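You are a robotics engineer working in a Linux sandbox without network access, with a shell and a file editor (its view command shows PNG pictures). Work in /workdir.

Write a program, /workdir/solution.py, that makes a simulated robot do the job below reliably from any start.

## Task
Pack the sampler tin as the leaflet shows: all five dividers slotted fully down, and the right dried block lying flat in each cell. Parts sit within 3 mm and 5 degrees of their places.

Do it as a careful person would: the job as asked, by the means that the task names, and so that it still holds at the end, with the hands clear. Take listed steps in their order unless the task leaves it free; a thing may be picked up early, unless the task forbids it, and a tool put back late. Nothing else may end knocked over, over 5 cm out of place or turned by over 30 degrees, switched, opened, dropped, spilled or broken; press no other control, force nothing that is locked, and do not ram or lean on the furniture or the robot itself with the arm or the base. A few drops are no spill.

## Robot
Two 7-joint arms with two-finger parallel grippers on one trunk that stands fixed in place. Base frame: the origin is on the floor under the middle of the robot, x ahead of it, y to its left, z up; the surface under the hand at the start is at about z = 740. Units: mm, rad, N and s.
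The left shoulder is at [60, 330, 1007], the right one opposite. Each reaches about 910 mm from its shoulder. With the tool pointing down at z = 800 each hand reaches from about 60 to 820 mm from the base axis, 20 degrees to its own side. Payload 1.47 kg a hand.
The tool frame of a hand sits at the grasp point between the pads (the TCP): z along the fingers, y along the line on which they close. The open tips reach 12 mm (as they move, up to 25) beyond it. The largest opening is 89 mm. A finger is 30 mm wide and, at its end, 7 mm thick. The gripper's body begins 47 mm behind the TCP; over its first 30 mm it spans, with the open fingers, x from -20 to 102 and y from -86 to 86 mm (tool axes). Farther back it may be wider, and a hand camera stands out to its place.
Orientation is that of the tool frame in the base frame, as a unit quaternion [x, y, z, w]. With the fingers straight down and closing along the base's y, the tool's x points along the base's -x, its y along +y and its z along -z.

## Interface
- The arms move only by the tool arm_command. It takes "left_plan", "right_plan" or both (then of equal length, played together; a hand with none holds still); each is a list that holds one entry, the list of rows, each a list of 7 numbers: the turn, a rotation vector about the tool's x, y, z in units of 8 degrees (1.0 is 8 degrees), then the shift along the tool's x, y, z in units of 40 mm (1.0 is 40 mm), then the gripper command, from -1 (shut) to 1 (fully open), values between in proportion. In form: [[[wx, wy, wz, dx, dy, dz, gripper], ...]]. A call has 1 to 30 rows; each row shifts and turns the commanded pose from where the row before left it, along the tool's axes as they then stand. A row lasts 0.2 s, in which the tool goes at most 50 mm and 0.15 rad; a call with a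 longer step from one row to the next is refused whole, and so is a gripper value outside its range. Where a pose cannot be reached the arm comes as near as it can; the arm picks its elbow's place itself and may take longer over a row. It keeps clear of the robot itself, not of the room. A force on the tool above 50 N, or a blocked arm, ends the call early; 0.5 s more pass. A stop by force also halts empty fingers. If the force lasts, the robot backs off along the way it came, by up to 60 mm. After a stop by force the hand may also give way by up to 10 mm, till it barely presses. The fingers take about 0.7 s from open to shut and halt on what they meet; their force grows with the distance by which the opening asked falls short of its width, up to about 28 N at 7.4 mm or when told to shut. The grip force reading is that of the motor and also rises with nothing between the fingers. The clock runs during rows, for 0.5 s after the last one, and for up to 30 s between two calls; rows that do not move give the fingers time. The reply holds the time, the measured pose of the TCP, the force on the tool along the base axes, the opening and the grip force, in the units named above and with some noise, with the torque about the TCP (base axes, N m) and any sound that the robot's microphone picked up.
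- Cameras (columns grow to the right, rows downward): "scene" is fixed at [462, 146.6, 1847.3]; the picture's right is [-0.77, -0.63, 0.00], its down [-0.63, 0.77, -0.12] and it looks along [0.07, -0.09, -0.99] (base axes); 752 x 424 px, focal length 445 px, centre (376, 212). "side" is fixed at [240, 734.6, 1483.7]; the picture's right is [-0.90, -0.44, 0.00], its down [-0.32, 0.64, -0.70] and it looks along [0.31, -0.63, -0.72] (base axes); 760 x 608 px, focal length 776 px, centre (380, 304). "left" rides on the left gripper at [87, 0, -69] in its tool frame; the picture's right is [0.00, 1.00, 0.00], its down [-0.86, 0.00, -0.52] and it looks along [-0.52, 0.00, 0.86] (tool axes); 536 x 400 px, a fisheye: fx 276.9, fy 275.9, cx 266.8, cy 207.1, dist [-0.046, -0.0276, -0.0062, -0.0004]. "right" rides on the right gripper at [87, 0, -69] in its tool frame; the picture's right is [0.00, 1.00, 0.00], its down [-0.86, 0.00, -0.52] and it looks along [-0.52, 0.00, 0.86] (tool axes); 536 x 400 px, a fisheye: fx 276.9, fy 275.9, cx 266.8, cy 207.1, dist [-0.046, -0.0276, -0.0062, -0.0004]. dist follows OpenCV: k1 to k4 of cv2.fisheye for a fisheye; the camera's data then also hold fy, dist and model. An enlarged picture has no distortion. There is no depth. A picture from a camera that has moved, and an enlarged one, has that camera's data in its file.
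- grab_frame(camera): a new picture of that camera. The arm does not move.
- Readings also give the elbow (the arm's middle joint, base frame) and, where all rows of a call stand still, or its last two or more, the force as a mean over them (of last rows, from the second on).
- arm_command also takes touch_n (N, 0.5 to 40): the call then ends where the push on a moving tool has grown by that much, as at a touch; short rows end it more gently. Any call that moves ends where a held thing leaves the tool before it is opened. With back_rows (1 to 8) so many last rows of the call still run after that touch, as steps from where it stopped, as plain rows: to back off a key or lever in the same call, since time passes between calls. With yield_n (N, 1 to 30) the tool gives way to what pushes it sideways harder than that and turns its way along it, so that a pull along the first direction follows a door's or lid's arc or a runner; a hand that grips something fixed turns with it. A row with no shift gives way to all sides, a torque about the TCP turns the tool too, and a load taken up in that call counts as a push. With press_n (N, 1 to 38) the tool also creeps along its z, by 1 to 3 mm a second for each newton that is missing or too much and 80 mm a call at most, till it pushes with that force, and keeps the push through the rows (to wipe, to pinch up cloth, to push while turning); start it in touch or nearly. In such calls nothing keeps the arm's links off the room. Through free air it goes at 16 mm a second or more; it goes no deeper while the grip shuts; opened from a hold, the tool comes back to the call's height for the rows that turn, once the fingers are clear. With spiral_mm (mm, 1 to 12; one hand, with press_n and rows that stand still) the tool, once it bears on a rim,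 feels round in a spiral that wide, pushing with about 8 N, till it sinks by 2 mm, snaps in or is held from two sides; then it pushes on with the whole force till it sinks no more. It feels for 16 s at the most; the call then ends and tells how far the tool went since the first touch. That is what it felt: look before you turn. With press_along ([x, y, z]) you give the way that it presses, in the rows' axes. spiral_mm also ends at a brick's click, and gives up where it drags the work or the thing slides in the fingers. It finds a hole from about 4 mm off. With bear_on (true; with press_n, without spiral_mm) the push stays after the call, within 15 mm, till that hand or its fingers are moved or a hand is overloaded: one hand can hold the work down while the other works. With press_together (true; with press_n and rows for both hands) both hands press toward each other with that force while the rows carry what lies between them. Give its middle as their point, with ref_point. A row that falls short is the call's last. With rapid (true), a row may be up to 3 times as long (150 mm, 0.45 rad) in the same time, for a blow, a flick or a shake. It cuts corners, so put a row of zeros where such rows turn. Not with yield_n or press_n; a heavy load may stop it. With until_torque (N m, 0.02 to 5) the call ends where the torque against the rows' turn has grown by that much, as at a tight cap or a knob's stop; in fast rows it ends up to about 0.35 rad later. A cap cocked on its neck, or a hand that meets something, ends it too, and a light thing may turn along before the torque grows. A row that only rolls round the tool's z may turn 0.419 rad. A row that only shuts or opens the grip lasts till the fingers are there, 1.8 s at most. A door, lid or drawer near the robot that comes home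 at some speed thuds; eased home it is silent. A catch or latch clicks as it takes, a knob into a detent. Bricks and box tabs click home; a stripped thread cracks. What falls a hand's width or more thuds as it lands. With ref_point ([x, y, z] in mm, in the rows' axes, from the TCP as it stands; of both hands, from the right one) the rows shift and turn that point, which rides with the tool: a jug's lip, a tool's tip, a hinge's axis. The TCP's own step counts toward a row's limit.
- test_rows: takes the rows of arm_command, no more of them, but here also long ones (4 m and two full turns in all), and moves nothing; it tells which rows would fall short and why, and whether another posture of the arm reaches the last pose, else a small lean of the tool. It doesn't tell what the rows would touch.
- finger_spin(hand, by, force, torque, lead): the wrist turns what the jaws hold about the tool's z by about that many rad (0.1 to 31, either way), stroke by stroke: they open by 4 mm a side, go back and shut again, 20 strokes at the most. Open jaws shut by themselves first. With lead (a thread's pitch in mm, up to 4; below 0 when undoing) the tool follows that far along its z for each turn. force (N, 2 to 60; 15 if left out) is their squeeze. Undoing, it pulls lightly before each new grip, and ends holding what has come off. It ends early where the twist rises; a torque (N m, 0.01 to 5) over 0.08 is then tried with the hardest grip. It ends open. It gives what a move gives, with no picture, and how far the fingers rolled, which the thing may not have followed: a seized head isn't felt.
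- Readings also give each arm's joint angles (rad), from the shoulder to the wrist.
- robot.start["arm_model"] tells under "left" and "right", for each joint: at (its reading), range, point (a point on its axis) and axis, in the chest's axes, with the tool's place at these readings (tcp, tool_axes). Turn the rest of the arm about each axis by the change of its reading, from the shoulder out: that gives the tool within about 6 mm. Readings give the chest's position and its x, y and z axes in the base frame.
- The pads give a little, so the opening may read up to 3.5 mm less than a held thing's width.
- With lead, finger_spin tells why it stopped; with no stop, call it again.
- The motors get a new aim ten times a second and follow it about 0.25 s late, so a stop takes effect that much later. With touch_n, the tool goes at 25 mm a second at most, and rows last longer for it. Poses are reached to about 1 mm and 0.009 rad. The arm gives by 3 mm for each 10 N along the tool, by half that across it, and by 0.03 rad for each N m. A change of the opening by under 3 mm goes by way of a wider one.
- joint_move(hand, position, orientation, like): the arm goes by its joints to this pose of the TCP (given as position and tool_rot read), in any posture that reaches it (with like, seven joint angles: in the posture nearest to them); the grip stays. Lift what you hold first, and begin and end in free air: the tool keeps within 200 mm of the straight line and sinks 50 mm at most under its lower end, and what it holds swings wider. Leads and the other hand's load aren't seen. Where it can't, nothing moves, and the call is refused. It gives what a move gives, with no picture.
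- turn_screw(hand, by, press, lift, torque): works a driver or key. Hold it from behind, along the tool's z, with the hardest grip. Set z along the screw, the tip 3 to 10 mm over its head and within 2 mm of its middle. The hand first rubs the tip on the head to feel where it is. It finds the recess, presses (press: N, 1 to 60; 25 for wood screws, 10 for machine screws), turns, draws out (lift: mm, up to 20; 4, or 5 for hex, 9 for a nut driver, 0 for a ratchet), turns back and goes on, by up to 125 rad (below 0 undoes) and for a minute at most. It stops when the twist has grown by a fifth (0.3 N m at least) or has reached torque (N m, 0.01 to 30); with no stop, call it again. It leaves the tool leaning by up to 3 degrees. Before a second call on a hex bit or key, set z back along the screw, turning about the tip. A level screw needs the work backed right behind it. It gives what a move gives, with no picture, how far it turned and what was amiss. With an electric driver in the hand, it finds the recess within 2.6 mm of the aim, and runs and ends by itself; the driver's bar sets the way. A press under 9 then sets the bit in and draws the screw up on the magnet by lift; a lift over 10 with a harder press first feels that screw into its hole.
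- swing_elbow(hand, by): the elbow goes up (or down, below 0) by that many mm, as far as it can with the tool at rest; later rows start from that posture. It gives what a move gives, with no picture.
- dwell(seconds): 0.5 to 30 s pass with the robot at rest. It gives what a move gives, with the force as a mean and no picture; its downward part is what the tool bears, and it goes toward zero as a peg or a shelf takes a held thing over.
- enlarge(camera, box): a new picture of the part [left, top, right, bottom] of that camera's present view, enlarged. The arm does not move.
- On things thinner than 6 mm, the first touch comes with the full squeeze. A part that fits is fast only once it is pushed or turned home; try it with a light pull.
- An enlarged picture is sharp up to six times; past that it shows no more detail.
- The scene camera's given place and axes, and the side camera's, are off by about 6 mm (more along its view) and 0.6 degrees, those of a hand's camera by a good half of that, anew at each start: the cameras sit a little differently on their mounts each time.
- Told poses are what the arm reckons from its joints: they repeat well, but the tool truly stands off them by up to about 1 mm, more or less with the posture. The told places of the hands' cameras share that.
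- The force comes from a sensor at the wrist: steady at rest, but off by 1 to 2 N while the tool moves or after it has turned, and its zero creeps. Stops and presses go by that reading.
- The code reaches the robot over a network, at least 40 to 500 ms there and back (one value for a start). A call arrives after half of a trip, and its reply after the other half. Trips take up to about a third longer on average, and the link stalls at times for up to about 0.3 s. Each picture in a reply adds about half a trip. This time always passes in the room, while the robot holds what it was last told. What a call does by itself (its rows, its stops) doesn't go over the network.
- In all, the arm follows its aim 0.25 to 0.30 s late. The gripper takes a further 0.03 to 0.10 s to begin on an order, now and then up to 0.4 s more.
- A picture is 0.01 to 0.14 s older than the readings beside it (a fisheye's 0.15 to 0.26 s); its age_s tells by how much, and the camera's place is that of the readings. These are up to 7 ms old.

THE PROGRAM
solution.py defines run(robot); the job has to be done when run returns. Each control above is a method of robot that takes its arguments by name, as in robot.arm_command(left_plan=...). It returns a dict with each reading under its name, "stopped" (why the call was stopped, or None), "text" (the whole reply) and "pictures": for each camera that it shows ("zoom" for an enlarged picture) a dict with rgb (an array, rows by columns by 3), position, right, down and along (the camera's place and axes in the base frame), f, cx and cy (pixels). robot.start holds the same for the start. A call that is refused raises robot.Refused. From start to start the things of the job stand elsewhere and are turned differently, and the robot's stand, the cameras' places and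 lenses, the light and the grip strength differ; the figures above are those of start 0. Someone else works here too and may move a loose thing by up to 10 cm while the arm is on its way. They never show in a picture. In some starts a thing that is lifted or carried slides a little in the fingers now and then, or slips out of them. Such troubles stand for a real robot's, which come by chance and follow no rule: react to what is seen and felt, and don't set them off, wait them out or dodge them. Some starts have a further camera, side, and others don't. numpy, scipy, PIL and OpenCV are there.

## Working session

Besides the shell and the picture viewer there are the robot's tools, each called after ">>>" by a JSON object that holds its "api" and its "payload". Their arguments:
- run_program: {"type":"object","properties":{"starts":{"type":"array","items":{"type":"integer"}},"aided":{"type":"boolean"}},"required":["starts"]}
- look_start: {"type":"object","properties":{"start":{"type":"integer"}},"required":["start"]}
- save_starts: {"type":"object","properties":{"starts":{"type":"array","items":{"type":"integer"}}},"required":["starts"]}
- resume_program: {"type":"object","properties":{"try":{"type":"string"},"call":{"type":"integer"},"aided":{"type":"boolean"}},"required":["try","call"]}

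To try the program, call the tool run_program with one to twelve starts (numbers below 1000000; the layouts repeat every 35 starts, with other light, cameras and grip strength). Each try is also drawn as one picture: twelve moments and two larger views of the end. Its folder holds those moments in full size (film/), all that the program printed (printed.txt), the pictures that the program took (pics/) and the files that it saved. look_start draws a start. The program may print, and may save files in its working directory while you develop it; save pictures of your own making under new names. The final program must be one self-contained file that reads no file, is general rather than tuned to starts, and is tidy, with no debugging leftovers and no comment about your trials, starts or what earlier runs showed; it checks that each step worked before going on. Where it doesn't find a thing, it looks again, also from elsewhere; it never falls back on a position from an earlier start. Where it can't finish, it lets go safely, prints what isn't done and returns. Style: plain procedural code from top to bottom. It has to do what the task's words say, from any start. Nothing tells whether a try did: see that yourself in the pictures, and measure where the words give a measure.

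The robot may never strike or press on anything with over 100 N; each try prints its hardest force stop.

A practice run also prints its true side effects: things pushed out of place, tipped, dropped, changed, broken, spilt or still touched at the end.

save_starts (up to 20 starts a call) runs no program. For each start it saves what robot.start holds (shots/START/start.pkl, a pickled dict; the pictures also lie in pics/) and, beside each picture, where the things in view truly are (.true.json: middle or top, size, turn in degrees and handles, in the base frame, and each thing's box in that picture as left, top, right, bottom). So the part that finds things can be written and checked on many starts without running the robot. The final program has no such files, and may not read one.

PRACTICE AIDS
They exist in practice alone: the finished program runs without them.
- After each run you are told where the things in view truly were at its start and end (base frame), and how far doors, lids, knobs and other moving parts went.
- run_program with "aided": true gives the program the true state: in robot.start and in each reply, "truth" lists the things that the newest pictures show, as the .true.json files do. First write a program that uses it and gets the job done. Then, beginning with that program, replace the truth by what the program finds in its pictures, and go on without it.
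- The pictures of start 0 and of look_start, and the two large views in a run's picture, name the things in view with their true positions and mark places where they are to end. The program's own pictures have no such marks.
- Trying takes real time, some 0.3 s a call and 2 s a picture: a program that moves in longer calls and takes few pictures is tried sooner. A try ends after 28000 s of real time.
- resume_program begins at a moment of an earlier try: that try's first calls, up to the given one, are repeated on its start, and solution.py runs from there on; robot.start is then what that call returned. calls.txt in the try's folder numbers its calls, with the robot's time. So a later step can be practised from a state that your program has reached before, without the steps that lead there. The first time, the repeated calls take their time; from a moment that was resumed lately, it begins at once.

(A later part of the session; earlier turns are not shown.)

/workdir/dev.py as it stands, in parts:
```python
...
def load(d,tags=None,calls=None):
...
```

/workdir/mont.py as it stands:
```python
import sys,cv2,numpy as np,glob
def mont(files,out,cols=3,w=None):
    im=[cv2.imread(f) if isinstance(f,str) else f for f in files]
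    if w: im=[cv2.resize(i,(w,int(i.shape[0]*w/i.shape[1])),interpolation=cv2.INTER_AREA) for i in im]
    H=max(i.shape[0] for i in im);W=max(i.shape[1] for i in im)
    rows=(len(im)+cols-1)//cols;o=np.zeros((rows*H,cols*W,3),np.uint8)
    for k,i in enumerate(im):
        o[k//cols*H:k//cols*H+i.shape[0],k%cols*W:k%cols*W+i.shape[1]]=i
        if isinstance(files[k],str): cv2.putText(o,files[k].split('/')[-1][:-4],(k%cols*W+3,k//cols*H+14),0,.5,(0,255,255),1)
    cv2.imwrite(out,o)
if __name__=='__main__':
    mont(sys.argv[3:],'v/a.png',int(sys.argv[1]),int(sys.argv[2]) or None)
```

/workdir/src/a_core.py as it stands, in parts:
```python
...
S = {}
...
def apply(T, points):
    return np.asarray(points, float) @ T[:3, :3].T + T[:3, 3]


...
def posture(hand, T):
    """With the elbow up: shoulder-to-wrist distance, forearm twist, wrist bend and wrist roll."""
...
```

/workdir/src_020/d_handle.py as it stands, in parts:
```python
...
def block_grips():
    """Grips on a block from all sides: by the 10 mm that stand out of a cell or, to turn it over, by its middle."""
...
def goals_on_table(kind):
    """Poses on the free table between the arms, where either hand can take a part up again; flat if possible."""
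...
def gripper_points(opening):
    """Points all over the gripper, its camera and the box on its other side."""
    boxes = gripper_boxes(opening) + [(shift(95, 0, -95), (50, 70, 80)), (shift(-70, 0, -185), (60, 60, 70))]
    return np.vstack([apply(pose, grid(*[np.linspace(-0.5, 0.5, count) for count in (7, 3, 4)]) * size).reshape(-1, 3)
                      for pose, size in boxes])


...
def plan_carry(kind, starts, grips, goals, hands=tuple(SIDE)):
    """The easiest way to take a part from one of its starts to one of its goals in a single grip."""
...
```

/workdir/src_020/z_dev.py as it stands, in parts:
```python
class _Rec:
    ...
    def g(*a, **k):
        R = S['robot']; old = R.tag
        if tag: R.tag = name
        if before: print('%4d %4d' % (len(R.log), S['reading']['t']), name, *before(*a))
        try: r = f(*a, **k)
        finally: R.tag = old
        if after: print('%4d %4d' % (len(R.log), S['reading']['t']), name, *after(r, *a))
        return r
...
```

```bash
cd /workdir && cat src/e_main.py
```

```text
# ---------------------------------------------------------------- the job

def steps():
    """The parts in the leaflet's order, each with its place in the frame of the tin."""
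    dividers = [("long divider", shift(0, y, 2)) for y in (25, -25)] + [
        ("short divider", shift(x, 0, 2) @ turn("z", 90)) for x in (0, 50, -50)]
    return dividers + [(kind, shift(50.2 * (column - 1.5), 50.3 * (1 - row), 7))
                       for kind in BLOCKS for row in range(3) for column in range(4) if PATTERN[row][column] == kind]


def misfit(kind, pose, place):
    """The shift and the turn by which a part is off its place."""
    turns = itertools.product((0, 180), range(0, 360, 90)) if kind in BLOCKS else ((0, 0), (0, 180))
    return min((untwist(inv(S["tin"] @ place) @ pose @ turn("x", flip) @ turn("z", yaw)) for flip, yaw in turns),
               key=lambda error: norm(error[3:]))


def seated(kind, error, ease=1.0):
    """Whether a part that is off by this error is down in its place; ease widens the limits."""
    if kind in BLOCKS:
        return norm(error[:2]) < 2.1 * ease and abs(error[5]) < 3.5 * ease and -6 < error[2] < 3 and norm(error[3:5]) < 9
    high_end = error[2] + SIZE[kind][0] / 2 * abs(np.radians(error[4]))
    return norm(error[:2]) < 2.8 and norm(error[[3, 5]]) < 3 and high_end < 1.6 * ease ** 2


def correct(kind, pose, place):
    """Press a divider down at its higher end, or draw a block to the middle of its cell."""
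    error, goal = misfit(kind, pose, place), S["tin"] @ place
    if kind in BLOCKS:
        nudge(raised(pose, 16), 4, goal @ inv(goal @ twist(error * [1.2, 1.2, 0, 0, 0, 1])))
    else:
        end = -np.sign(error[4]) * 0.2 * SIZE[kind][0] * (abs(error[4]) > 1)
        nudge(goal @ twist(error) @ shift(end, 0, 11), 12, np.eye(4))
    return goal


def clear_hands():
    """Put back whatever is held, and bring both arms to rest."""
    for hand, attempt in itertools.product(SIDE, range(3)):
        try:
            if hand in S["held"] and holding(hand):
                set_down(hand, S["source"] if attempt < 2 else raised(tool(hand), TABLE + 25 - tool(hand)[2, 3]))
            elif not parked(hand):
                let_go(hand)
            park(hand)
        except Trouble as trouble:
            print(f"the {hand} hand is not clear yet: {trouble}")


def pack(kind, guess=None):
    """Get one more part of a kind into a place, and see that it sits there."""
    failures = corrections = 0
    free = [step for step in S["to do"] if step[0] == kind]
    for _ in range(36):
        try:
            if failures and guess is None:
                survey(30 * ((failures - 1) % 3))
            pose = inspect(kind, choose(kind) if guess is None else guess)
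            _, place = min(free, key=lambda step: distance(S["tin"] @ step[1], pose) > 12)
            error = misfit(kind, pose, place)
            if seated(kind, error, 1 + 0.1 * corrections):
                S["packed"].append((kind, place))
                S["to do"] = [step for step in S["to do"] if step[1] is not place]
                return
            if seated(kind, error, 3) and corrections < 4:
                guess, corrections = correct(kind, pose, place), corrections + 1
            else:
                guess, corrections = carry(kind, pose, place), 0
        except Trouble as trouble:
            print(f"trying again: {trouble}")
            guess, failures = None, failures + 1
            clear_hands()
    raise Trouble(f"a {kind} could not be packed")


def review(kinds):
    """Check the packed parts of these kinds once more, since the work on their neighbours may have shifted them."""
    for kind, place in [step for step in S["packed"] if step[0] in kinds]:
        S["packed"] = [step for step in S["packed"] if step[1] is not place]
        S["to do"].append((kind, place))
        pack(kind, S["tin"] @ place)


def prepare():
    """Calibrate the cameras, and find the leaflet, the tin and the parts."""
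    for spread in (0, 30, 60):
        try:
            for hand in SIDE:
                park(hand)
                calibrate(hand)
            S["leaflet"] = find_leaflet()
            survey(spread)
            for hand in ("right", "left"):
                align(hand)
            return measure_tin("left", S["tin"])
        except Trouble as trouble:
            print(f"looking again: {trouble}")
    raise Trouble("the things on the table were not found")


def run(robot):
    S.update({"robot": robot, "reading": robot.start, "settled": None, "lens": {}, "mount": {}, "wood": {}, "held": {},
              "tin": np.eye(4), "leaflet": [], "loose": [], "packed": [], "misses": [], "shoves": [], "to do": steps()})
    S.update(aim={hand: tool(hand) for hand in SIDE}, opening={hand: WIDE for hand in SIDE})
    try:
        prepare()
        for kinds in (DIVIDERS, BLOCKS):
            for kind in [kind for kind, _ in S["to do"] if kind in kinds]:
                pack(kind)
            review(kinds)
    except Trouble as trouble:
        print(f"not finished: {trouble}; not in place: {', '.join(kind for kind, _ in S['to do'])}")
    finally:
        clear_hands()
```

```bash
cd /workdir && cat src/b_fit.py
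```

```text
# ---------------------------------------------------------------- reading pictures

def chroma(view):
    level = np.log(cv2.GaussianBlur(view["rgb"].astype("f4"), (0, 0), 0.7 if "dist" in view else 1.3) + 6)
    return level[..., :2] - level[..., 1:]


def stain(view, kind):
    """An image that is 1 where the picture has the colour of this kind of part."""
    if "colours" not in view:
        tint = chroma(view) - S["wood"][view["camera"]]
        burnt = view["rgb"][..., 0] > 247
        tint[burnt, 0] = np.maximum(tint[burnt, 0], 0.25 * tint[burnt, 1] - 0.13)
        distances = []
        for a, b in np.array(list(COLOURS.values()), "f4"):
            along = np.clip((tint - a) @ (b - a) / norm(b - a) ** 2, 0, 1)
            distances.append(norm(tint - a - along[..., None] * (b - a), axis=-1))
        view["colours"] = np.argmin(distances, axis=0)
    return (view["colours"] == list(COLOURS).index(kind)).astype("f4")


def sample(view, image, points):
    """The values of an image where a grid of points appears in it; zero outside."""
    return cv2.remap(image, (project(view, points) - 0.5).astype("f4"), None, cv2.INTER_LINEAR)


def plane_points(T, radius, pitch):
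    steps = np.arange(-round(radius / pitch), round(radius / pitch) + 1) * pitch
    return apply(T, grid(steps, steps, [0]))


def blend(pictures, points):
    """The (view, image) pairs laid onto a grid of points; views from straight above count most."""
    total, weights = 0, 1e-3
    for view, image in pictures:
        weight = sample(view, view["clear"], points) * unit(view["pose"][:3, 3] - points)[..., 2] ** 6
        total, weights = total + weight * sample(view, image, points), weights + weight
    return (total / weights).astype("f4")


def best_match(image, T, pitch, angles, rate):
    """The rating and the pose of the place and turn that rate likes best in an image of the plane of T."""
    middle, found = (len(image) - 1) / 2, []
    for angle in angles:
        turned = cv2.warpAffine(image, cv2.getRotationMatrix2D((middle, middle), -float(angle), 1), image.shape)
        _, rating, _, (y, x) = cv2.minMaxLoc(rate(turned))
        found.append((rating, T @ turn("z", angle) @ shift((x - middle) * pitch, (y - middle) * pitch)))
    return max(found, key=first)


def feature_points(pictures):
    """The points in space where matching features of the (view, mask) pairs meet."""
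    seen, points = [], [np.zeros((0, 3))]
    for view, mask in pictures:
        grey = cv2.cvtColor(view["rgb"], cv2.COLOR_RGB2GRAY)
        keys, marks = cv2.SIFT_create(contrastThreshold=0.015).detectAndCompute(grey, np.uint8(mask * view["clear"]))
        if keys:
            seen.append((view["pose"][:3, 3], rays(view, np.array([key.pt for key in keys]) + 0.25), marks))
    for (a, rays_a, marks_a), (b, rays_b, marks_b) in itertools.combinations(seen, 2):
        pairs = cv2.BFMatcher(crossCheck=True).match(marks_a, marks_b)
        u, v = rays_a[[pair.queryIdx for pair in pairs]], rays_b[[pair.trainIdx for pair in pairs]]
        normal = np.cross(u, v)
        depth = np.sum(np.cross(b - a, v) * normal, axis=1) / (np.sum(normal ** 2, axis=1) + 1e-9)
        points.append((a + u * depth[:, None])[abs(unit(normal) @ (b - a)) < 0.008 * depth])
    return np.vstack(points)


def main_plane(points, tolerance):
    """The pose, z up and y level, of the plane on which most of the points lie."""
    if len(points) < 12:
        raise Trouble("too little of it was seen")
    a, b, c = points[np.random.default_rng(0).integers(len(points), size=(3, 500))]
    normals = unit(np.cross(b - a, c - a))
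    near = (abs(points @ normals.T - np.sum(normals * a, axis=1)) < tolerance) & normals.any(axis=1)
    points = points[near[:, near.sum(0).argmax()]]
    normal = np.linalg.eigh(np.cov(points.T))[1][:, 0]
    normal *= np.sign(normal[2])
    return shift(*points.mean(0)) @ turn("z", heading(normal)) @ turn("y", angle_between(normal, [0, 0, 1]))


def box_outline(size, eye):
    """The edges that bound a box as seen from eye: their two ends and their outward direction."""
    half, axes, edges = np.array(size) / 2, np.eye(3), []
    for along, a, b in itertools.product(range(3), (-1, 1), (-1, 1)):
        i, j = (along + 1) % 3, (along + 2) % 3
        if (a * eye[i] > half[i]) != (b * eye[j] > half[j]):
            out = a * axes[i] + b * axes[j]
            edges.append([(out - axes[along]) * half, (out + axes[along]) * half, out])
    return edges


def trace(view, image, T, edges, reach, order=1, blur=0.7, spacing=2.0, screens=()):
    """Look across edges, given in the frame T, for a fall (order 1) or a ridge (order 2) of the image.

    Gives a row for each visible point of the edges: its place, the direction across the edge, and how far off
    and how strong the fall or ridge is. Screens are boxes that may stand in the way.
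    """
    eye, points, across = view["pose"][:3, 3], [], []
    for a, b, out in edges:
        a, b = apply(T, [a, b])
        count, normal = max(4, round(norm(b - a) / spacing)), unit(np.cross(b - a, a - eye))
        points += list(a + (np.arange(count)[:, None] + 0.5) / count * (b - a))
        across += [normal * np.sign(normal @ T[:3, :3] @ out)] * count
    points, across, pitch = np.array(points), np.array(across), blur / 3
    steps = np.arange(-round(reach / pitch) - 9, round(reach / pitch) + 10) * pitch
    lines = points[:, None] + across[:, None] * steps[:, None]
    strength = -ndimage.gaussian_filter1d(sample(view, image, lines), 3, order=order) * 2.5 * 3 ** order
    clear = ndimage.minimum_filter1d(sample(view, view["clear"], lines), 13) > 0
    peaks = clear & (strength == ndimage.maximum_filter1d(strength, 3)) & (abs(steps) <= reach)
    i, k = np.arange(len(points)), np.argmax(np.maximum(strength, 0) * peaks * (2 - (steps / reach) ** 2), axis=1)
    before, best, after = strength[i, k - 1], strength[i, k], strength[i, k + 1]
    offset = steps[k] + pitch * (after - before) / np.maximum(4 * best - 2 * before - 2 * after, 1e-6)
    visible = clear[:, len(steps) // 2]
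    for pose, size in screens:
        visible &= ~crosses(pose, size, eye, points - eye)
    return np.c_[points, across, offset * (k > 0), best * (k > 0)][visible]


def fit_pose(traced, T, spread, reaches, tolerance=1.4):
    """Move a pose, by about spread, till the edges that traced(pose, reach) finds agree with it.

    Returns the share of the visible outline that was found within the tolerance, and the pose.
    """
    start, share = T, 0.0
    for reach in reaches:
        found = np.vstack(traced(T, reach))
        across, offset, strength = found[:, 3:6] @ T[:3, :3], found[:, 6], np.minimum(found[:, 7], 1)
        slope = np.c_[across, np.radians(np.cross(apply(inv(T), found[:, :3]), across))]
        stiffness, change = np.diag(1 / np.square(spread)), np.zeros(6)
        for width in np.geomspace(reach, max(reach / 6, tolerance / 3), 8):
            weight = (strength / tolerance) ** 2 / (1 + ((offset - slope @ change) / width) ** 2)
            change = np.linalg.solve((slope.T * weight) @ slope + stiffness,
                                     (slope.T * weight) @ offset - stiffness @ untwist(inv(start) @ T))
        T = T @ twist(change)
        share = np.sum((strength > 0.5) & (abs(offset - slope @ change) < tolerance)) / max(len(found), 25)
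    return share, T


# ---------------------------------------------------------------- the shapes of the things

def fit_mount(view):
    """How a hand's camera sits off its told place, from the outline of the open fingers."""
    finger = np.array([[[11, 44.35, 11.05], [-10, 44.35, 11.05], [0, -1, 1]],
                       [[-14.1, 44.15, 6], [-14.1, 44.15, -22], [-1, -1, 0]],
                       [[14.3, 47, 11.8], [14.3, 50.3, 11.8], [1, 0, 1]],
                       [[15.1, 51.9, 11], [15.1, 51.9, -2], [1, 1, 0]],
                       [[7.9, 58.25, -1], [7.9, 58.3, -20], [1, 1, 0]]])
    edges, darkness = np.r_[finger, finger * [1, -1, 1]], view["rgb"].max(-1) / np.float32(-40)
    whole, to_tool = {**view, "clear": np.ones_like(view["clear"])}, inv(seat(view["camera"]))
    share, seen = fit_pose(lambda T, reach: [trace(whole, darkness, T @ to_tool, edges, reach, 1, 0.4, 0.7)],
                           view["pose"], [3, 3, 3, 0.25, 0.25, 0.25], (12, 8, 5, 3, 2, 1, 1), 0.7)
    return share, inv(seen) @ view["pose"]


def trace_part(view, kind, T, reach, screens=()):
    """A part's outline: a little inside the tips of a block's grains; of a standing divider, only the top."""
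    edges = box_outline(SIZE[kind] - (kind in BLOCKS) * np.array([1.7, 1.7, 3]), apply(inv(T), view["pose"][:3, 3]))
    if kind in DIVIDERS and tilt_of(T) < 25:
        edges = [edge for edge in edges if edge[2][2] * T[2, 2] > 0]
    return trace(view, stain(view, kind), T, edges, reach, screens=screens)


def trace_surface(points, kind, T, reach):
    """Points on a block's faces as rows like those of trace."""
    local = apply(inv(T), points)
    out = abs(local) - SIZE[kind] / 2 + ROUGHNESS[kind]
    across = (np.eye(3)[out.argmax(1)] * np.sign(local)) @ T[:3, :3].T
    return np.c_[points, across, out.max(1), np.full(len(points), 0.7)][abs(out.max(1)) < 2 * reach]


def fit_part(views, kind, T, spread, reaches, screens=(), points=None):
    def traced(pose, reach):
        surface = [] if points is None else [trace_surface(points, kind, pose, reach)]
        return [trace_part(view, kind, pose, reach, screens) for view in views] + surface
    return fit_pose(traced, T, spread, reaches, 2.4 if kind in BLOCKS else 1.2)


def trace_tin(view, T, reach):
    """The bright lines of the tin's rim on its four sides, and the outlines of the dividers in it."""
    rim = np.array([[[100.8, -70, 12.6], [100.8, 70, 12.6], [1, 0, 0]], [[-95, 76, 12.6], [95, 76, 12.6], [0, 1, 0]]])
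    blocks = [(T @ place, SIZE[kind] + 3) for kind, place in S["packed"] if kind in BLOCKS]
    shine = view["rgb"][..., 2] / np.float32(30)
    return [trace(view, shine, T, [side], reach, order=2, screens=blocks) for side in (*rim, *rim * [-1, -1, 1])] + [
        trace_part(view, kind, T @ place, reach, blocks + tin_walls(T)) for kind, place in S["packed"] if kind in DIVIDERS]


def tin_walls(T):
    return [(T @ shift(101.5 * side), np.array([3, 156, 26])) for side in (1, -1)] + [
        (T @ shift(0, 76.5 * side), np.array([206, 3, 26])) for side in (1, -1)]


def rate_tin(image):
    """How much of the rim's bright line surrounds each pixel, at one pixel a millimetre."""
    rating = 0
    for axis, half, length in ((0, 101, 141), (1, 76, 191)):
        smooth = ndimage.uniform_filter1d(image, 15, 1 - axis)
        ridge = smooth - np.maximum(np.roll(smooth, 2, axis), np.roll(smooth, -2, axis))
        line = ndimage.uniform_filter1d(cv2.dilate(np.clip(ridge / 6, 0, 1), None), length, 1 - axis)
        rating = rating + np.roll(line, half, axis) + np.roll(line, -half, axis)
    return rating / 4


def search_tin(views, middle, radius):
    plane = shift(middle[0], middle[1], TABLE + 30.6)
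    image = blend([(view, view["rgb"][..., 2]) for view in views], plane_points(plane, radius, 1))
    return best_match(image, plane, 1, np.arange(0, 180, 1.5), rate_tin)[1] @ shift(z=-12.6)


def fit_tin(views, T):
    """The share of the rim that was found, with the worst side counting half, and the tin's pose."""
    _, T = fit_pose(lambda pose, reach: [rows for view in views for rows in trace_tin(view, pose, reach)],
                    T, [6, 6, 0.5, 0.2, 0.2, 4], (5, 3, 1.5))
    sides = [np.vstack(rows)[:, 7] > 0.5 for rows in zip(*[trace_tin(view, T, 1.2)[:4] for view in views])]
    whole = np.concatenate(sides)
    return (whole.sum() / max(len(whole), 50) + min((side.sum() + 8) / (len(side) + 8) for side in sides)) / 2, T


def on_table(points):
    return inside(shift(590, 40, TABLE), (600, 1220, 200), points)


def search_parts(views, kind, middle, radius):
    """The rough poses of the unpacked parts of a kind around middle. Missing ones may lie on top of other things."""
    block, (length, width, _) = kind in BLOCKS, SIZE[kind]
    taken, found = [S["tin"] @ place for name, place in S["packed"] if name == kind], []
    for height, most in ((20, 6), (42, sum(name == kind for name, _ in S["to do"]))):
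        plane = shift(middle[0], middle[1], TABLE + height + 11 * block)
        spots = plane_points(plane, radius, 2)
        image = blend([(view, stain(view, kind)) for view in views], spots) * on_table(spots)
        image = image if block else cv2.dilate(image, None)
        while len(found) < most:
            for box in S["leaflet"] + [(pose, (length + 4, width + (4 if block else 24), 99)) for pose in taken + found]:
                image *= ~inside(*box, spots)
            rating, pose = best_match(image, plane, 2, range(0, 90, 9) if block else np.arange(0, 180, 1.5),
                                      lambda turned: cv2.blur(turned, (int(width / 2), int(length / 2))))
            if rating < 0.5:
                break
            found.append(pose)
    return found


def fit_block(views, kind, near, screens):
    """A block's pose from close views: the plane of its upper face, then that face's outline, then all of it."""
    points = feature_points([(view, stain(view, kind)) for view in views])
    plane = main_plane(points[inside(shift(*near[:3, 3]), (50, 50, 110), points)], 2.5)
    spots = plane_points(plane, 45, 1)
    face = np.min([sample(view, stain(view, kind), spots) for view in views], axis=0) * inside(near, (64, 64, 200), spots)
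    found = [(0, near)]
    for width, depth, roll, turns in ((41, 16, 0, 90), (31, 21, 90, 180)):
        for angle in range(0, turns, 30):
            top = best_match(face, plane, 1, range(angle, angle + 30, 3), lambda image: cv2.blur(image, (width, 41)))[1]
            guess = top @ shift(z=ROUGHNESS[kind] - depth) @ turn("x", roll)
            pose = fit_part(views, kind, guess, [6, 6, 3, 6, 6, 12], (8, 5, 3, 3), screens, points)[1]
            if distance(pose, near) < 20:
                found.append(fit_part(views, kind, pose, [0.01] * 6, (4,), screens))
    return max(found, key=first)


def cover(views, kind, T, screens):
    """By how many pixels those of its colour outnumber the others, where a part at this pose would show."""
    count = 0
    for view in views:
        eye, ways = view["pose"][:3, 3], rays(view, np.argwhere(view["clear"])[:, ::-1] + 0.5)
        shown = crosses(T, SIZE[kind], eye, 1000 * ways)
        ways, votes = ways[shown], 2 * stain(view, kind)[view["clear"] > 0][shown] - 1
        for box in screens:
            votes *= entry(*box, eye, ways) > entry(T, SIZE[kind], eye, ways)
        count += votes.sum()
    return count


def fit_divider(views, kind, near, screens):
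    """A divider's pose from close views: standing, or else lying with its notches on the proper side."""
    guesses = [raised(near, TABLE + height - near[2, 3]) @ turn("x", roll) for height in (3, 18, 33) for roll in (55, 90, 125)]
    lying = [fit_part(views, kind, guess, [15, 15, 15, 20, 10, 5], (14, 9, 5, 3, 2), screens) for guess in guesses]
    standing = fit_part(views, kind, near, [8, 8, 8, 0.01, 5, 3], (10, 6, 3, 2), screens)
    share, pose = max([standing] + [(share, pose) for share, pose in lying if share > 0.6 and tilt_of(pose) > 30],
                      key=lambda fit: fit[0] * cover(views, kind, fit[1], screens))
    if tilt_of(pose) < 30:
        return share, pose
    flat = levelled(pose) @ turn("x", 90 * np.sign(pose[2, 1]))
    flat_share, flat = fit_part(views, kind, flat, [5, 5, 5, 0.01, 5, 0.01], (5, 3, 2), screens)
    if flat_share > share - 0.12 and abs(pose[2, 0]) < 0.025:
        pose = flat
    notches = np.array(NOTCHES[kind])[:, None] + grid([-1, 0, 1], [0], range(-3, 4)).reshape(-1, 3)
    return share, min(pose, pose @ turn("x", 180),
                      key=lambda T: sum(sample(view, stain(view, kind), apply(T, notches)).sum() for view in views))
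```

```bash
cd /workdir && cat src/c_find.py src/z_dev.py ed.py; cat x_sab.py x_sabb.py
```

```text
# ---------------------------------------------------------------- finding the things

def calibrate(hand):
    """Look at the open fingers over the bare table, for the camera's true place and its colour cast."""
    S["mount"][hand] = np.eye(4)
    for x, y in ((500, 330), (470, 390), (470, 240)):
        go(hand, pointing_down([x, y * SIDE[hand], TRAVEL], 0, 20), opening=WIDE)
        view = look(hand)
        share, mount = fit_mount(view)
        if share > 0.8:
            S["lens"][hand], S["mount"][hand] = view, mount
            S["wood"][hand] = np.median(chroma(view)[265:335, 170:360], axis=(0, 1))
            return
    raise Trouble(f"the {hand} camera does not show the fingers")


def viewer(T):
    """The hand that is to look at a place: the nearer one, or rather the one that is already at work."""
    return min(SIDE, key=lambda hand: distance(T, shift(*shoulder(hand))) + 220 * parked(hand))


def find_leaflet():
    """The space in and behind the leaflet, from the features of its print that stand high above the table."""
    views = []
    for y in (170, 50, -70, 280):
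        take_post("left", (600, y, TABLE + 310), (780, y, TABLE))
        views.append((look("left"), 1))
        points = feature_points(views)
        points = points[inside(shift(1000, 50, TABLE + 190), (500, 800, 250), points)]
        if len(points) > 40:
            return [(main_plane(points, 6) @ shift(z=-200), np.array([700, 640, 400]))]
    return []


def measure_tin(hand, guess):
    """Look for the tin from above guess."""
    for height in (230, 290, 260):
        take_post(hand, guess[:3, 3] + [0, 0, height], guess[:3, 3])
        views = [look(hand)]
        share, pose = max(fit_tin(views, guess), fit_tin(views, search_tin(views, guess[:2, 3], 260)), key=first)
        if share > 0.65:
            S["tin"] = pose if pose[:3, 0] @ S["tin"][:3, 0] > 0 else pose @ turn("z", 180)
            return
        guess = pose if share > 0.4 else guess
    raise Trouble("the tin was not found")


def align(hand):
    """Turn a camera about the TCP till it shows the tin in one and the same place however the wrist is rolled."""
    measure_tin(hand, S["tin"])
    middle, views = S["tin"][:3, 3], []
    posts = [[pointing_down(middle, heading(middle - shoulder(hand)), lean) @ shift(z=-220) @ turn("z", roll)
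              for roll in (-80, 80, 0)] for lean in range(12, 57, 4)]
    posts = min(posts, key=lambda poses: sum(strain(hand, T) for T in poses))
    make_way(hand, posts[0])
    for T in posts:
        go(hand, T)
        views.append(look(hand))
    seen = [(view, project(view, pose[:3, 3])) for view in views for share, pose in [fit_tin([view], S["tin"])] if share > 0.75]
    camera = seat(hand) @ S["mount"][hand]

    def scatter(v):
        spots = []
        for view, pixel in seen:
            pose = view["pose"] @ inv(camera) @ twist([0, 0, 0, *v]) @ camera
            way = rays({**view, "pose": pose}, pixel)
            spots.append(pose[:3, 3] + way * (middle[2] - pose[2, 3]) / way[2])
        return np.r_[np.ravel(spots - np.mean(spots, axis=0)), v @ camera[:3, :3] * [0.7, 0.7, 10]]

    if len(seen) > 1:
        S["mount"][hand] = inv(seat(hand)) @ twist([0, 0, 0, *least_squares(scatter, np.zeros(3)).x]) @ camera


def track_tin(hand, views):
    """Bring the tin's pose up to date from these views, or else look for it anew."""
    share, pose = fit_tin(views, S["tin"])
    if share > 0.75:
        S["tin"] = pose
    else:
        measure_tin(hand, S["tin"])


def survey(spread=0):
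    """Look over the whole table for the tin and the loose parts. With spread, from other places."""
    views = []
    for hand in ("right", "left"):
        for x, y in ((590 - spread, 380), (670, 260 + spread / 2), (560 - spread, 170), (650, 60 - spread)):
            take_post(hand, (x, y * SIDE[hand], TABLE + 340), (x, y * SIDE[hand], TABLE))
            views.append(look(hand))
    measure_tin("left", S["tin"] if S["packed"] else search_tin(views, (620, 50), 340))
    S["views"] = views
    S["loose"] = [(kind, pose) for kind in SIZE for pose in search_parts(views, kind, (590, 40), 640)]


def room_around(kind, pose):
    """A function that tells how far points are from the mat, the rack and all else that rises beside a part on the table."""
    spots = plane_points(shift(*pose[:2, 3], TABLE), 340, 2)
    bare = np.max([sample(view, stain(view, "wood") * view["clear"], spots) for view in S["views"]], axis=0) > 0.5
    bare |= (beyond(pose, SIZE[kind], spots) < 2) | (apply(pose, corners(SIZE[kind]))[:, 2].min() > TABLE + 2.5)
    tree = KDTree(spots[~ndimage.binary_closing(bare & on_table(spots), iterations=2)][:, :2])
    return lambda points: tree.query(points[..., :2])[0]


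def misses_near(T, radius):
    return sum(distance(T, miss) < radius and angle_between(T[:3, 0], miss[:3, 0]) < 15 for miss in S["misses"])


def choose(kind):
    """The loose part to take next: one that lies on the tin, else the nearest that has not given trouble."""
    poses = [pose for name, pose in S["loose"] if name == kind]
    if not poses:
        raise Trouble(f"no loose {kind} was found")
    return min(poses, key=lambda pose: pose[0, 3] - 400 * on_tin(pose) + 150 * misses_near(pose, 25))


def on_tin(T):
    return inside(S["tin"], (226, 176, 200), T[:3, 3])


def inspect(kind, guess):
    """The exact pose of the part at or near guess, from close views."""
    block = kind in BLOCKS
    offsets = [(20, 35, 185), (20, -35, 185), (-40, 0, 185)] if block else [(0, y, 195) for y in (80, 0, -80)]
    S["loose"] = [(name, pose) for name, pose in S["loose"] if pose is not guess]
    for _ in range(3):
        hand, guess, wide, close = viewer(guess), levelled(guess), [], []
        for eye in guess[:3, 3] + offsets if block else apply(guess, offsets):
            take_post(hand, eye, guess[:3, 3])
            wide.append(look(hand))
            close.append(zoom(hand, guess[:3, 3], 100) if block else wide[-1])
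        if on_tin(guess):
            track_tin(hand, wide)
        near = min(search_parts(wide, kind, guess[:2, 3], 150 if block else 220),
                   key=lambda pose: distance(pose, guess), default=None)
        if near is None:
            break
        if distance(near, guess) < 20 and (block or abs(near[:3, 0] @ guess[:3, 0]) > 0.9):
            screens = tin_walls(S["tin"]) + [(S["tin"] @ place, SIZE[name]) for name, place in S["packed"]]
            share, pose = (fit_block if block else fit_divider)(close, kind, near, screens)
            if block and on_tin(pose) and tilt_of(pose) < 9 and 1 < (pose - S["tin"])[2, 3] < 10:
                flat = raised(levelled(pose), 7 - (pose - S["tin"])[2, 3])
                share, pose = fit_part(close, kind, flat, [3, 3, 0.3, 0.1, 0.1, 3], (5, 3, 3), screens)
            if share > 0.6:
                S["views"][8:] = wide
                S["loose"] = [(name, other) for name, other in S["loose"] if name != kind or distance(other, pose) > 20]
                return pose
        guess = near
    S["misses"].append(guess)
    raise Trouble(f"the {kind} is not where it was")


class _Rec:
    def __init__(s, robot): s.robot = robot; s.start = robot.start; s.Refused = robot.Refused; s.log = []; s.tag = ''; s.truth = []
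    def __getattr__(s, n):
        def f(**k):
            r = getattr(s.robot, n)(**k)
            e = dict(r)
            e['pictures'] = {c: {**p, 'rgb': cv2.imencode('.png', p['rgb'])[1]} for c, p in r.get('pictures', {}).items()}
            if e['pictures']: e['state'] = dict(mount=dict(S['mount']), wood=dict(S['wood']), tin=S['tin'], packed=list(S['packed']), todo=list(S['to do']), held=dict(S['held']), leaflet=S['leaflet'], loose=list(S['loose']))
            s.log.append((n, k, e, s.tag))
            if n == 'swing_elbow': print('      ~', len(s.log), 'swing', s.log[-2][2].get(k['hand'] + '_elbow'), r[k['hand'] + '_elbow'])
            if 'truth' in r: s.truth = r['truth']
            if r.get('stopped'): print('      !', len(s.log), s.tag, r['stopped'][:60], *[(r[h + '_position'][2], r[h + '_contact_force'][2]) for h in SIDE if h + '_plan' in k])
            for key in r:
                if 'out of reach' in key: print('   !!', len(s.log), s.tag, key[:25], r[key])
            return r
        return f


def _true(kind, T):
    ts = [t for t in S['robot'].truth or [] if kind in t['name']]
    if not ts: return ''
    t = min(ts, key=lambda t: norm(t['centre'] - T[:3, 3])); m = 90 if kind in BLOCKS else 180
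    return 'ERR %s %.1f tilt %.1f/%d' % (T[:3, 3] - t['centre'], (heading(T[:3, 0]) - t['yaw'] + m / 2) % m - m / 2, tilt_of(T), t['tilt'])


def _wrap(name, before=None, after=None, tag=True):
    f = globals().get(name)
    if f is None: return
    def g(*a, **k):
        R = S['robot']; old = R.tag
        if tag: R.tag = name
        if before: print('%4d %4d' % (len(R.log), S['reading']['t']), name, *before(*a))
        try: r = f(*a, **k)
        finally: R.tag = old
        if after: print('%4d %4d' % (len(R.log), S['reading']['t']), name, *after(r, *a))
        return r
    globals()[name] = g


_wrap('align', None, lambda r, h: (h, untwist(S['mount'][h]))); _wrap('calibrate'); _wrap('inspect'); _wrap('put_in'); _wrap('measure_tin'); _wrap('set_down'); _wrap('let_go'); _wrap('review', lambda *a: (), None, False)
_wrap('fit_mount', None, lambda r, v: (round(r[0], 2), untwist(r[1])), False)
_wrap('find_leaflet', None, lambda r: [(b[0][:3, 3], round(tilt_of(b[0]))) for b in r])
_wrap('survey', None, lambda r, *a: [sum(n == k for n, _ in S['loose']) for k in SIZE])
_wrap('fit_tin', None, lambda r, v, T, *a: (S['robot'].tag, round(r[0], 2), untwist(inv(T) @ r[1])[[0, 1, 5]], _true('tin', r[1])), False)
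for _n in ('fit_block', 'fit_divider'): _wrap(_n, None, lambda r, v, k, *a: (k, round(r[0], 2), r[1][:3, 3], _true(k, r[1])), False)
_wrap('pick_up', lambda k, P, p: (k, p['hand'], 'cost', round(p['cost'], 1), 'lean', round(tilt_of(p['grip'])), 'off', round(apply(p['grip'], [0, 0, 24])[0]), 'tilt', round(tilt_of(p['start'] @ p['grip']))))
_wrap('close_on', None, lambda r, k, p: (gap(p['hand']), S['reading'][p['hand'] + '_finger_force']), False)
_wrap('relay', lambda *a: ()); _wrap('stand_up', lambda *a: ()); _wrap('nudge', lambda *a: ()); _wrap('shove', lambda *a: ())
_seated = seated
def seated(kind, e, *a):
    r = _seated(kind, e, *a)
    if norm(e[:2]) < 40 and a != (3,): print('          SEATED' if r else '          UNSEATED', kind, e)
    return r


_run = run
def run(robot):
    import contextlib, pickle, traceback
    robot = _Rec(robot); S['robot'] = robot; np.set_printoptions(precision=1, suppress=True, linewidth=200)
    with open('log.txt', 'w', buffering=1) as f, contextlib.redirect_stdout(f):
        try: _run(robot)
        except Exception: print(traceback.format_exc()); raise
        finally: pickle.dump(robot.log, open('log.pkl', 'wb'))
"tiny editing helpers"
import glob,re
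def _find(text):
    fs=[f for f in sorted(glob.glob('/workdir/src/*.py')) if text in open(f).read()]
    assert fs,'not found: '+text[:70]
    return fs[0]
def rep(a,b):
    f=_find(a);s=open(f).read();assert s.count(a)==1,'twice: '+a[:70];open(f,'w').write(s.replace(a,b))
def fn(name,new):
    f=_find('\ndef %s('%name);s=open(f).read();a=s.index('\ndef %s('%name)+1
    m=re.search(r'\n\n\n',s[a:]);b=a+m.start() if m else len(s)-1
    open(f,'w').write(s[:a]+new.strip('\n')+s[b:] if new else s[:a-3]+s[b:])


SAB_P, SAB_N = (0.35, 0.35), (2, 5)
_put_in0 = put_in
def put_in(hand, place):
    if "rng" not in S: S["rng"] = np.random.default_rng(); S["sab"] = [0, 0]
    rng = S["rng"]; kind, load = S["held"][hand]; b = int(kind in BLOCKS)
    if rng.random() < SAB_P[b] and S["sab"][b] < SAB_N[b] and S.get("lastsab") is not place:
        S["sab"][b] += 1; S["lastsab"] = place
        cost, goal = easiest(hand, goals_in_tin(kind, place), inv(load), 48 if b else 9, obstacles())
        A, B = aloft(S["aim"][hand]), aloft(goal @ inv(load)); f = min(1, rng.uniform(0, 1.2) ** 0.35)
        a, c = (lean_and_yaw(hand, T, posture(hand, T)[3]) for T in (A, B))
        at = lambda f: (lambda v: twist(v[:6]) @ pointing_down([0, 0, 0], v[6]))(a + f * (c - a))
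        go(hand, A, at(max(0, f - rng.uniform(0, 0.2)))); move(hand, at(f), opening=gap(hand) + 9); settle()
        raise Trouble("SABOTAGE %s %.2f" % (kind, f))
    return _put_in0(hand, place)


SAB_P, SAB_N = (0.35, 0.35), (1, 6)
_put_in0 = put_in
def put_in(hand, place):
    if "rng" not in S: S["rng"] = np.random.default_rng(); S["sab"] = [0, 0]
    rng = S["rng"]; kind, load = S["held"][hand]; b = int(kind in BLOCKS)
    if rng.random() < {"beef": .1, "pea": .3, "corn": .6, "strawberry": .7}.get(kind, .2) and S["sab"][b] < SAB_N[b] and S.get("lastsab") is not place:
        S["sab"][b] += 1; S["lastsab"] = place
        cost, goal = easiest(hand, goals_in_tin(kind, place), inv(load), 48 if b else 9, obstacles())
        A, B = aloft(S["aim"][hand]), aloft(goal @ inv(load)); f = min(1, rng.uniform(0, 1.3) ** 0.25)
        a, c = (lean_and_yaw(hand, T, posture(hand, T)[3]) for T in (A, B))
        at = lambda f: (lambda v: twist(v[:6]) @ pointing_down([0, 0, 0], v[6]))(a + f * (c - a))
        go(hand, A, at(max(0, f - rng.uniform(0, 0.2)))); move(hand, shift(*rng.normal(0, 3, 2)) @ at(f), opening=gap(hand) + 9); settle()
        raise Trouble("SABOTAGE %s %.2f" % (kind, f))
    return _put_in0(hand, place)
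```

```bash
cd /workdir && cat t18.py dev.py sm.py; python t18.py 2>&1 | head -40; df -h . | tail -1; nproc
```

```text
from dev import *
for f in sorted(glob.glob('case_*.pkl')):
    P,kind,st=pickle.load(open(f,'rb'));S.update(st);print(f,P[:3,3],P[:3,2],[o[:3,3] for k,o in S['loose'] if distance(o,P)<90])
    for G in ([g for g in goals_on_table(kind) if g[0]==0],goals_on_table(kind)):
        p=plan_carry(kind,[(0,P)],block_grips(),G)
        if 'hand' in p: print('  %s %.1f %s>%s'%(p['hand'][0],p['cost'],(p['start']@p['grip'])[:2,2].round(1),(p['goal']@p['grip'])[:2,2].round(1)),p['goal'][:3,3])
"offline helpers: from dev import *  (execs src/[a-y]_*.py)"
import glob,pickle,sys,time
for _f in sorted(glob.glob('/workdir/src/[a-y]_*.py')): exec(compile(open(_f).read(),_f,'exec'))
from mont import mont
np.set_printoptions(precision=2,suppress=True,linewidth=200)
S["to do"]=steps();S.update(wood={},packed=[],leaflet=[],loose=[],misses=[],held={},mount={},seat={},lens={})
def load(d,tags=None,calls=None):
    "list of views with .tag .tool .gap .truth .call; mounts from the finger pictures"
    L=pickle.load(open(d+'/log.pkl','rb'));V=[];S['mount']={}
    for i,(n,k,r,tag) in enumerate(L):
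        if 'left_position' in r: S['reading']=r
        for c,p in r['pictures'].items():
            cam=k.get('camera',c);mk=lambda:as_view(cam,{**p,'rgb':cv2.imdecode(p['rgb'],1)})
            if tag in('fingers','calibrate') and cam not in S['mount']: v=mk();S['mount'][cam]=fit_mount(v)[1];S['wood'][cam]=np.median(chroma(v)[265:335,170:360],(0,1))
            if r.get('state',{}).get('mount',{}).get(cam) is not None: S['mount'].update(r['state']['mount']);S['held']=r['state']['held'];S['wood'].update(r['state']['wood'])
            if tags is not None and tag not in tags or calls is not None and i+1 not in calls: continue
            v=mk();v.update(tag=tag,truth=r.get('truth'),call=i+1,camera=cam)
            if cam in SIDE: v.update(tool=tool(cam),gap=gap(cam))
            V.append(v)
    return V
def bgr(v): return v['rgb'][...,::-1].copy()
def tpose(t): return shift(*t['centre'])@turn('z',t['yaw'])
def drawbox(im,v,T,size,col=(0,0,255)):
    C=corners(size)
    for a,b in itertools.combinations(C,2):
        if (a!=b).sum()==1: cv2.polylines(im,[np.int32((project(v,apply(T,np.linspace(a,b,12)))-.5)*16)],False,col,1,cv2.LINE_AA,4)
    return im
"short summary of run logs"
import sys,re,numpy as np
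for d in sys.argv[1:]:
    T=open(d+'/log.txt').read().splitlines();print('==',d,T[-2][:10])
    E={}
    for l in T:
        m=re.search(r'(fit_\w+) (\w+).*?(\d\.\d+) .*ERR \[(.*?)\] (\S+)',l)
        if m and float(m[3])>.65: E.setdefault(m[1],[]).append([float(x) for x in m[4].split()]+[float(m[5])])
        if re.search(r'again|shove|UNSEATED|relay|stand_up|not fini|Trace|Error|~|!!|blocked|not clear|another way',l): print('  ',' '.join(l.split())[:105])
    print('  ',*['%s rms %.1f max %.1f yaw %.1f;'%(k[4:],np.sqrt(np.mean(np.square(e)[:,:2])),np.abs(e)[:,:2].max(),np.abs(e)[:,3].max()) for k,e in E.items()],'touches',sum('put_in stopped' in l and 'force' in l for l in T),'measure',sum('measure_tin' in l for l in T)//2)
case_1144.pkl [430.11  -1.   761.18] [1.   0.02 0.04] []
  r 107.8 [-0.7 -0. ]>[ 0.5 -0.5] [430.   0. 757.]
  l 20.4 [ 0. -0.]>[-0.  0.] [430.   0. 762.]
case_1173.pkl [430.47   1.64 761.22] [0.01 1.   0.01] []
  r 11.0 [-0.  -0.7]>[ 0.5 -0.5] [430.   0. 757.]
  r 11.0 [-0.  -0.7]>[ 0.5 -0.5] [430.   0. 757.]
case_591.pkl [ 693.09 -348.39  760.94] [ 0.04  1.   -0.01] []
  r 75.8 [-0.  -0.7]>[ 0.  -0.7] [430.   0. 757.]
  r 20.4 [ 0. -0.]>[-0. -0.] [430.   0. 762.]
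case_661.pkl [ 712.1  -445.65  760.87] [-0.19 -0.98  0.02] [array([ 656., -382.,  771.])]
  r 130.9 [-0.1 -0.7]>[-0.5  0.5] [430.   0. 757.]
  r 20.4 [-0. -0.]>[ 0. -0.] [430.   0. 762.]
/dev/vda        252G  5.6G   76G   7% /
2
```

```bash
cd /workdir && cat > t20.py <<'E'
from dev import *
for f in ('case_1173.pkl','case_1144.pkl'):
    P,kind,st=pickle.load(open(f,'rb'));S.update(st)
    p=plan_carry(kind,[(0,P)],block_grips(),[g for g in goals_on_table(kind) if g[0]==0])
    for k in ('start','goal'):
        T=p[k]@p['grip'];print(k);print(T[:3]);print(apply(T,gripper_points(48))[:,2].min(),posture(p['hand'],T))
E
python t20.py
```

```text
start
[[ -0.01   1.    -0.02 431.33]
 [  0.72  -0.01  -0.7   17.95]
 [ -0.7   -0.02  -0.72 794.82]]
749.6457615855832 (np.float64(582.7094158727892), np.float64(23.068364958571184), np.float64(93.19397792546658), np.float64(29.087072582460273))
goal
[[  0.5   -0.71   0.5  406.38]
 [ -0.5   -0.71  -0.5   23.62]
 [  0.71   0.    -0.71 773.74]]
746.5771904525658 (np.float64(468.4411052505634), np.float64(49.24457297759941), np.float64(63.134595998140036), np.float64(-141.22696112275347))
start
[[  0.73   0.02  -0.68 445.56]
 [  0.01  -1.    -0.01  -0.65]
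 [ -0.68   0.    -0.73 795.19]]
753.8791241022382 (np.float64(586.3120064799116), np.float64(19.744620398722272), np.float64(94.20998336901901), np.float64(-24.432369484744903))
goal
[[  0.5   -0.71   0.5  406.38]
 [ -0.5   -0.71  -0.5   23.62]
 [  0.71   0.    -0.71 773.74]]
746.5771904525658 (np.float64(468.4411052505634), np.float64(49.24457297759941), np.float64(63.134595998140036), np.float64(-141.22696112275347))
```

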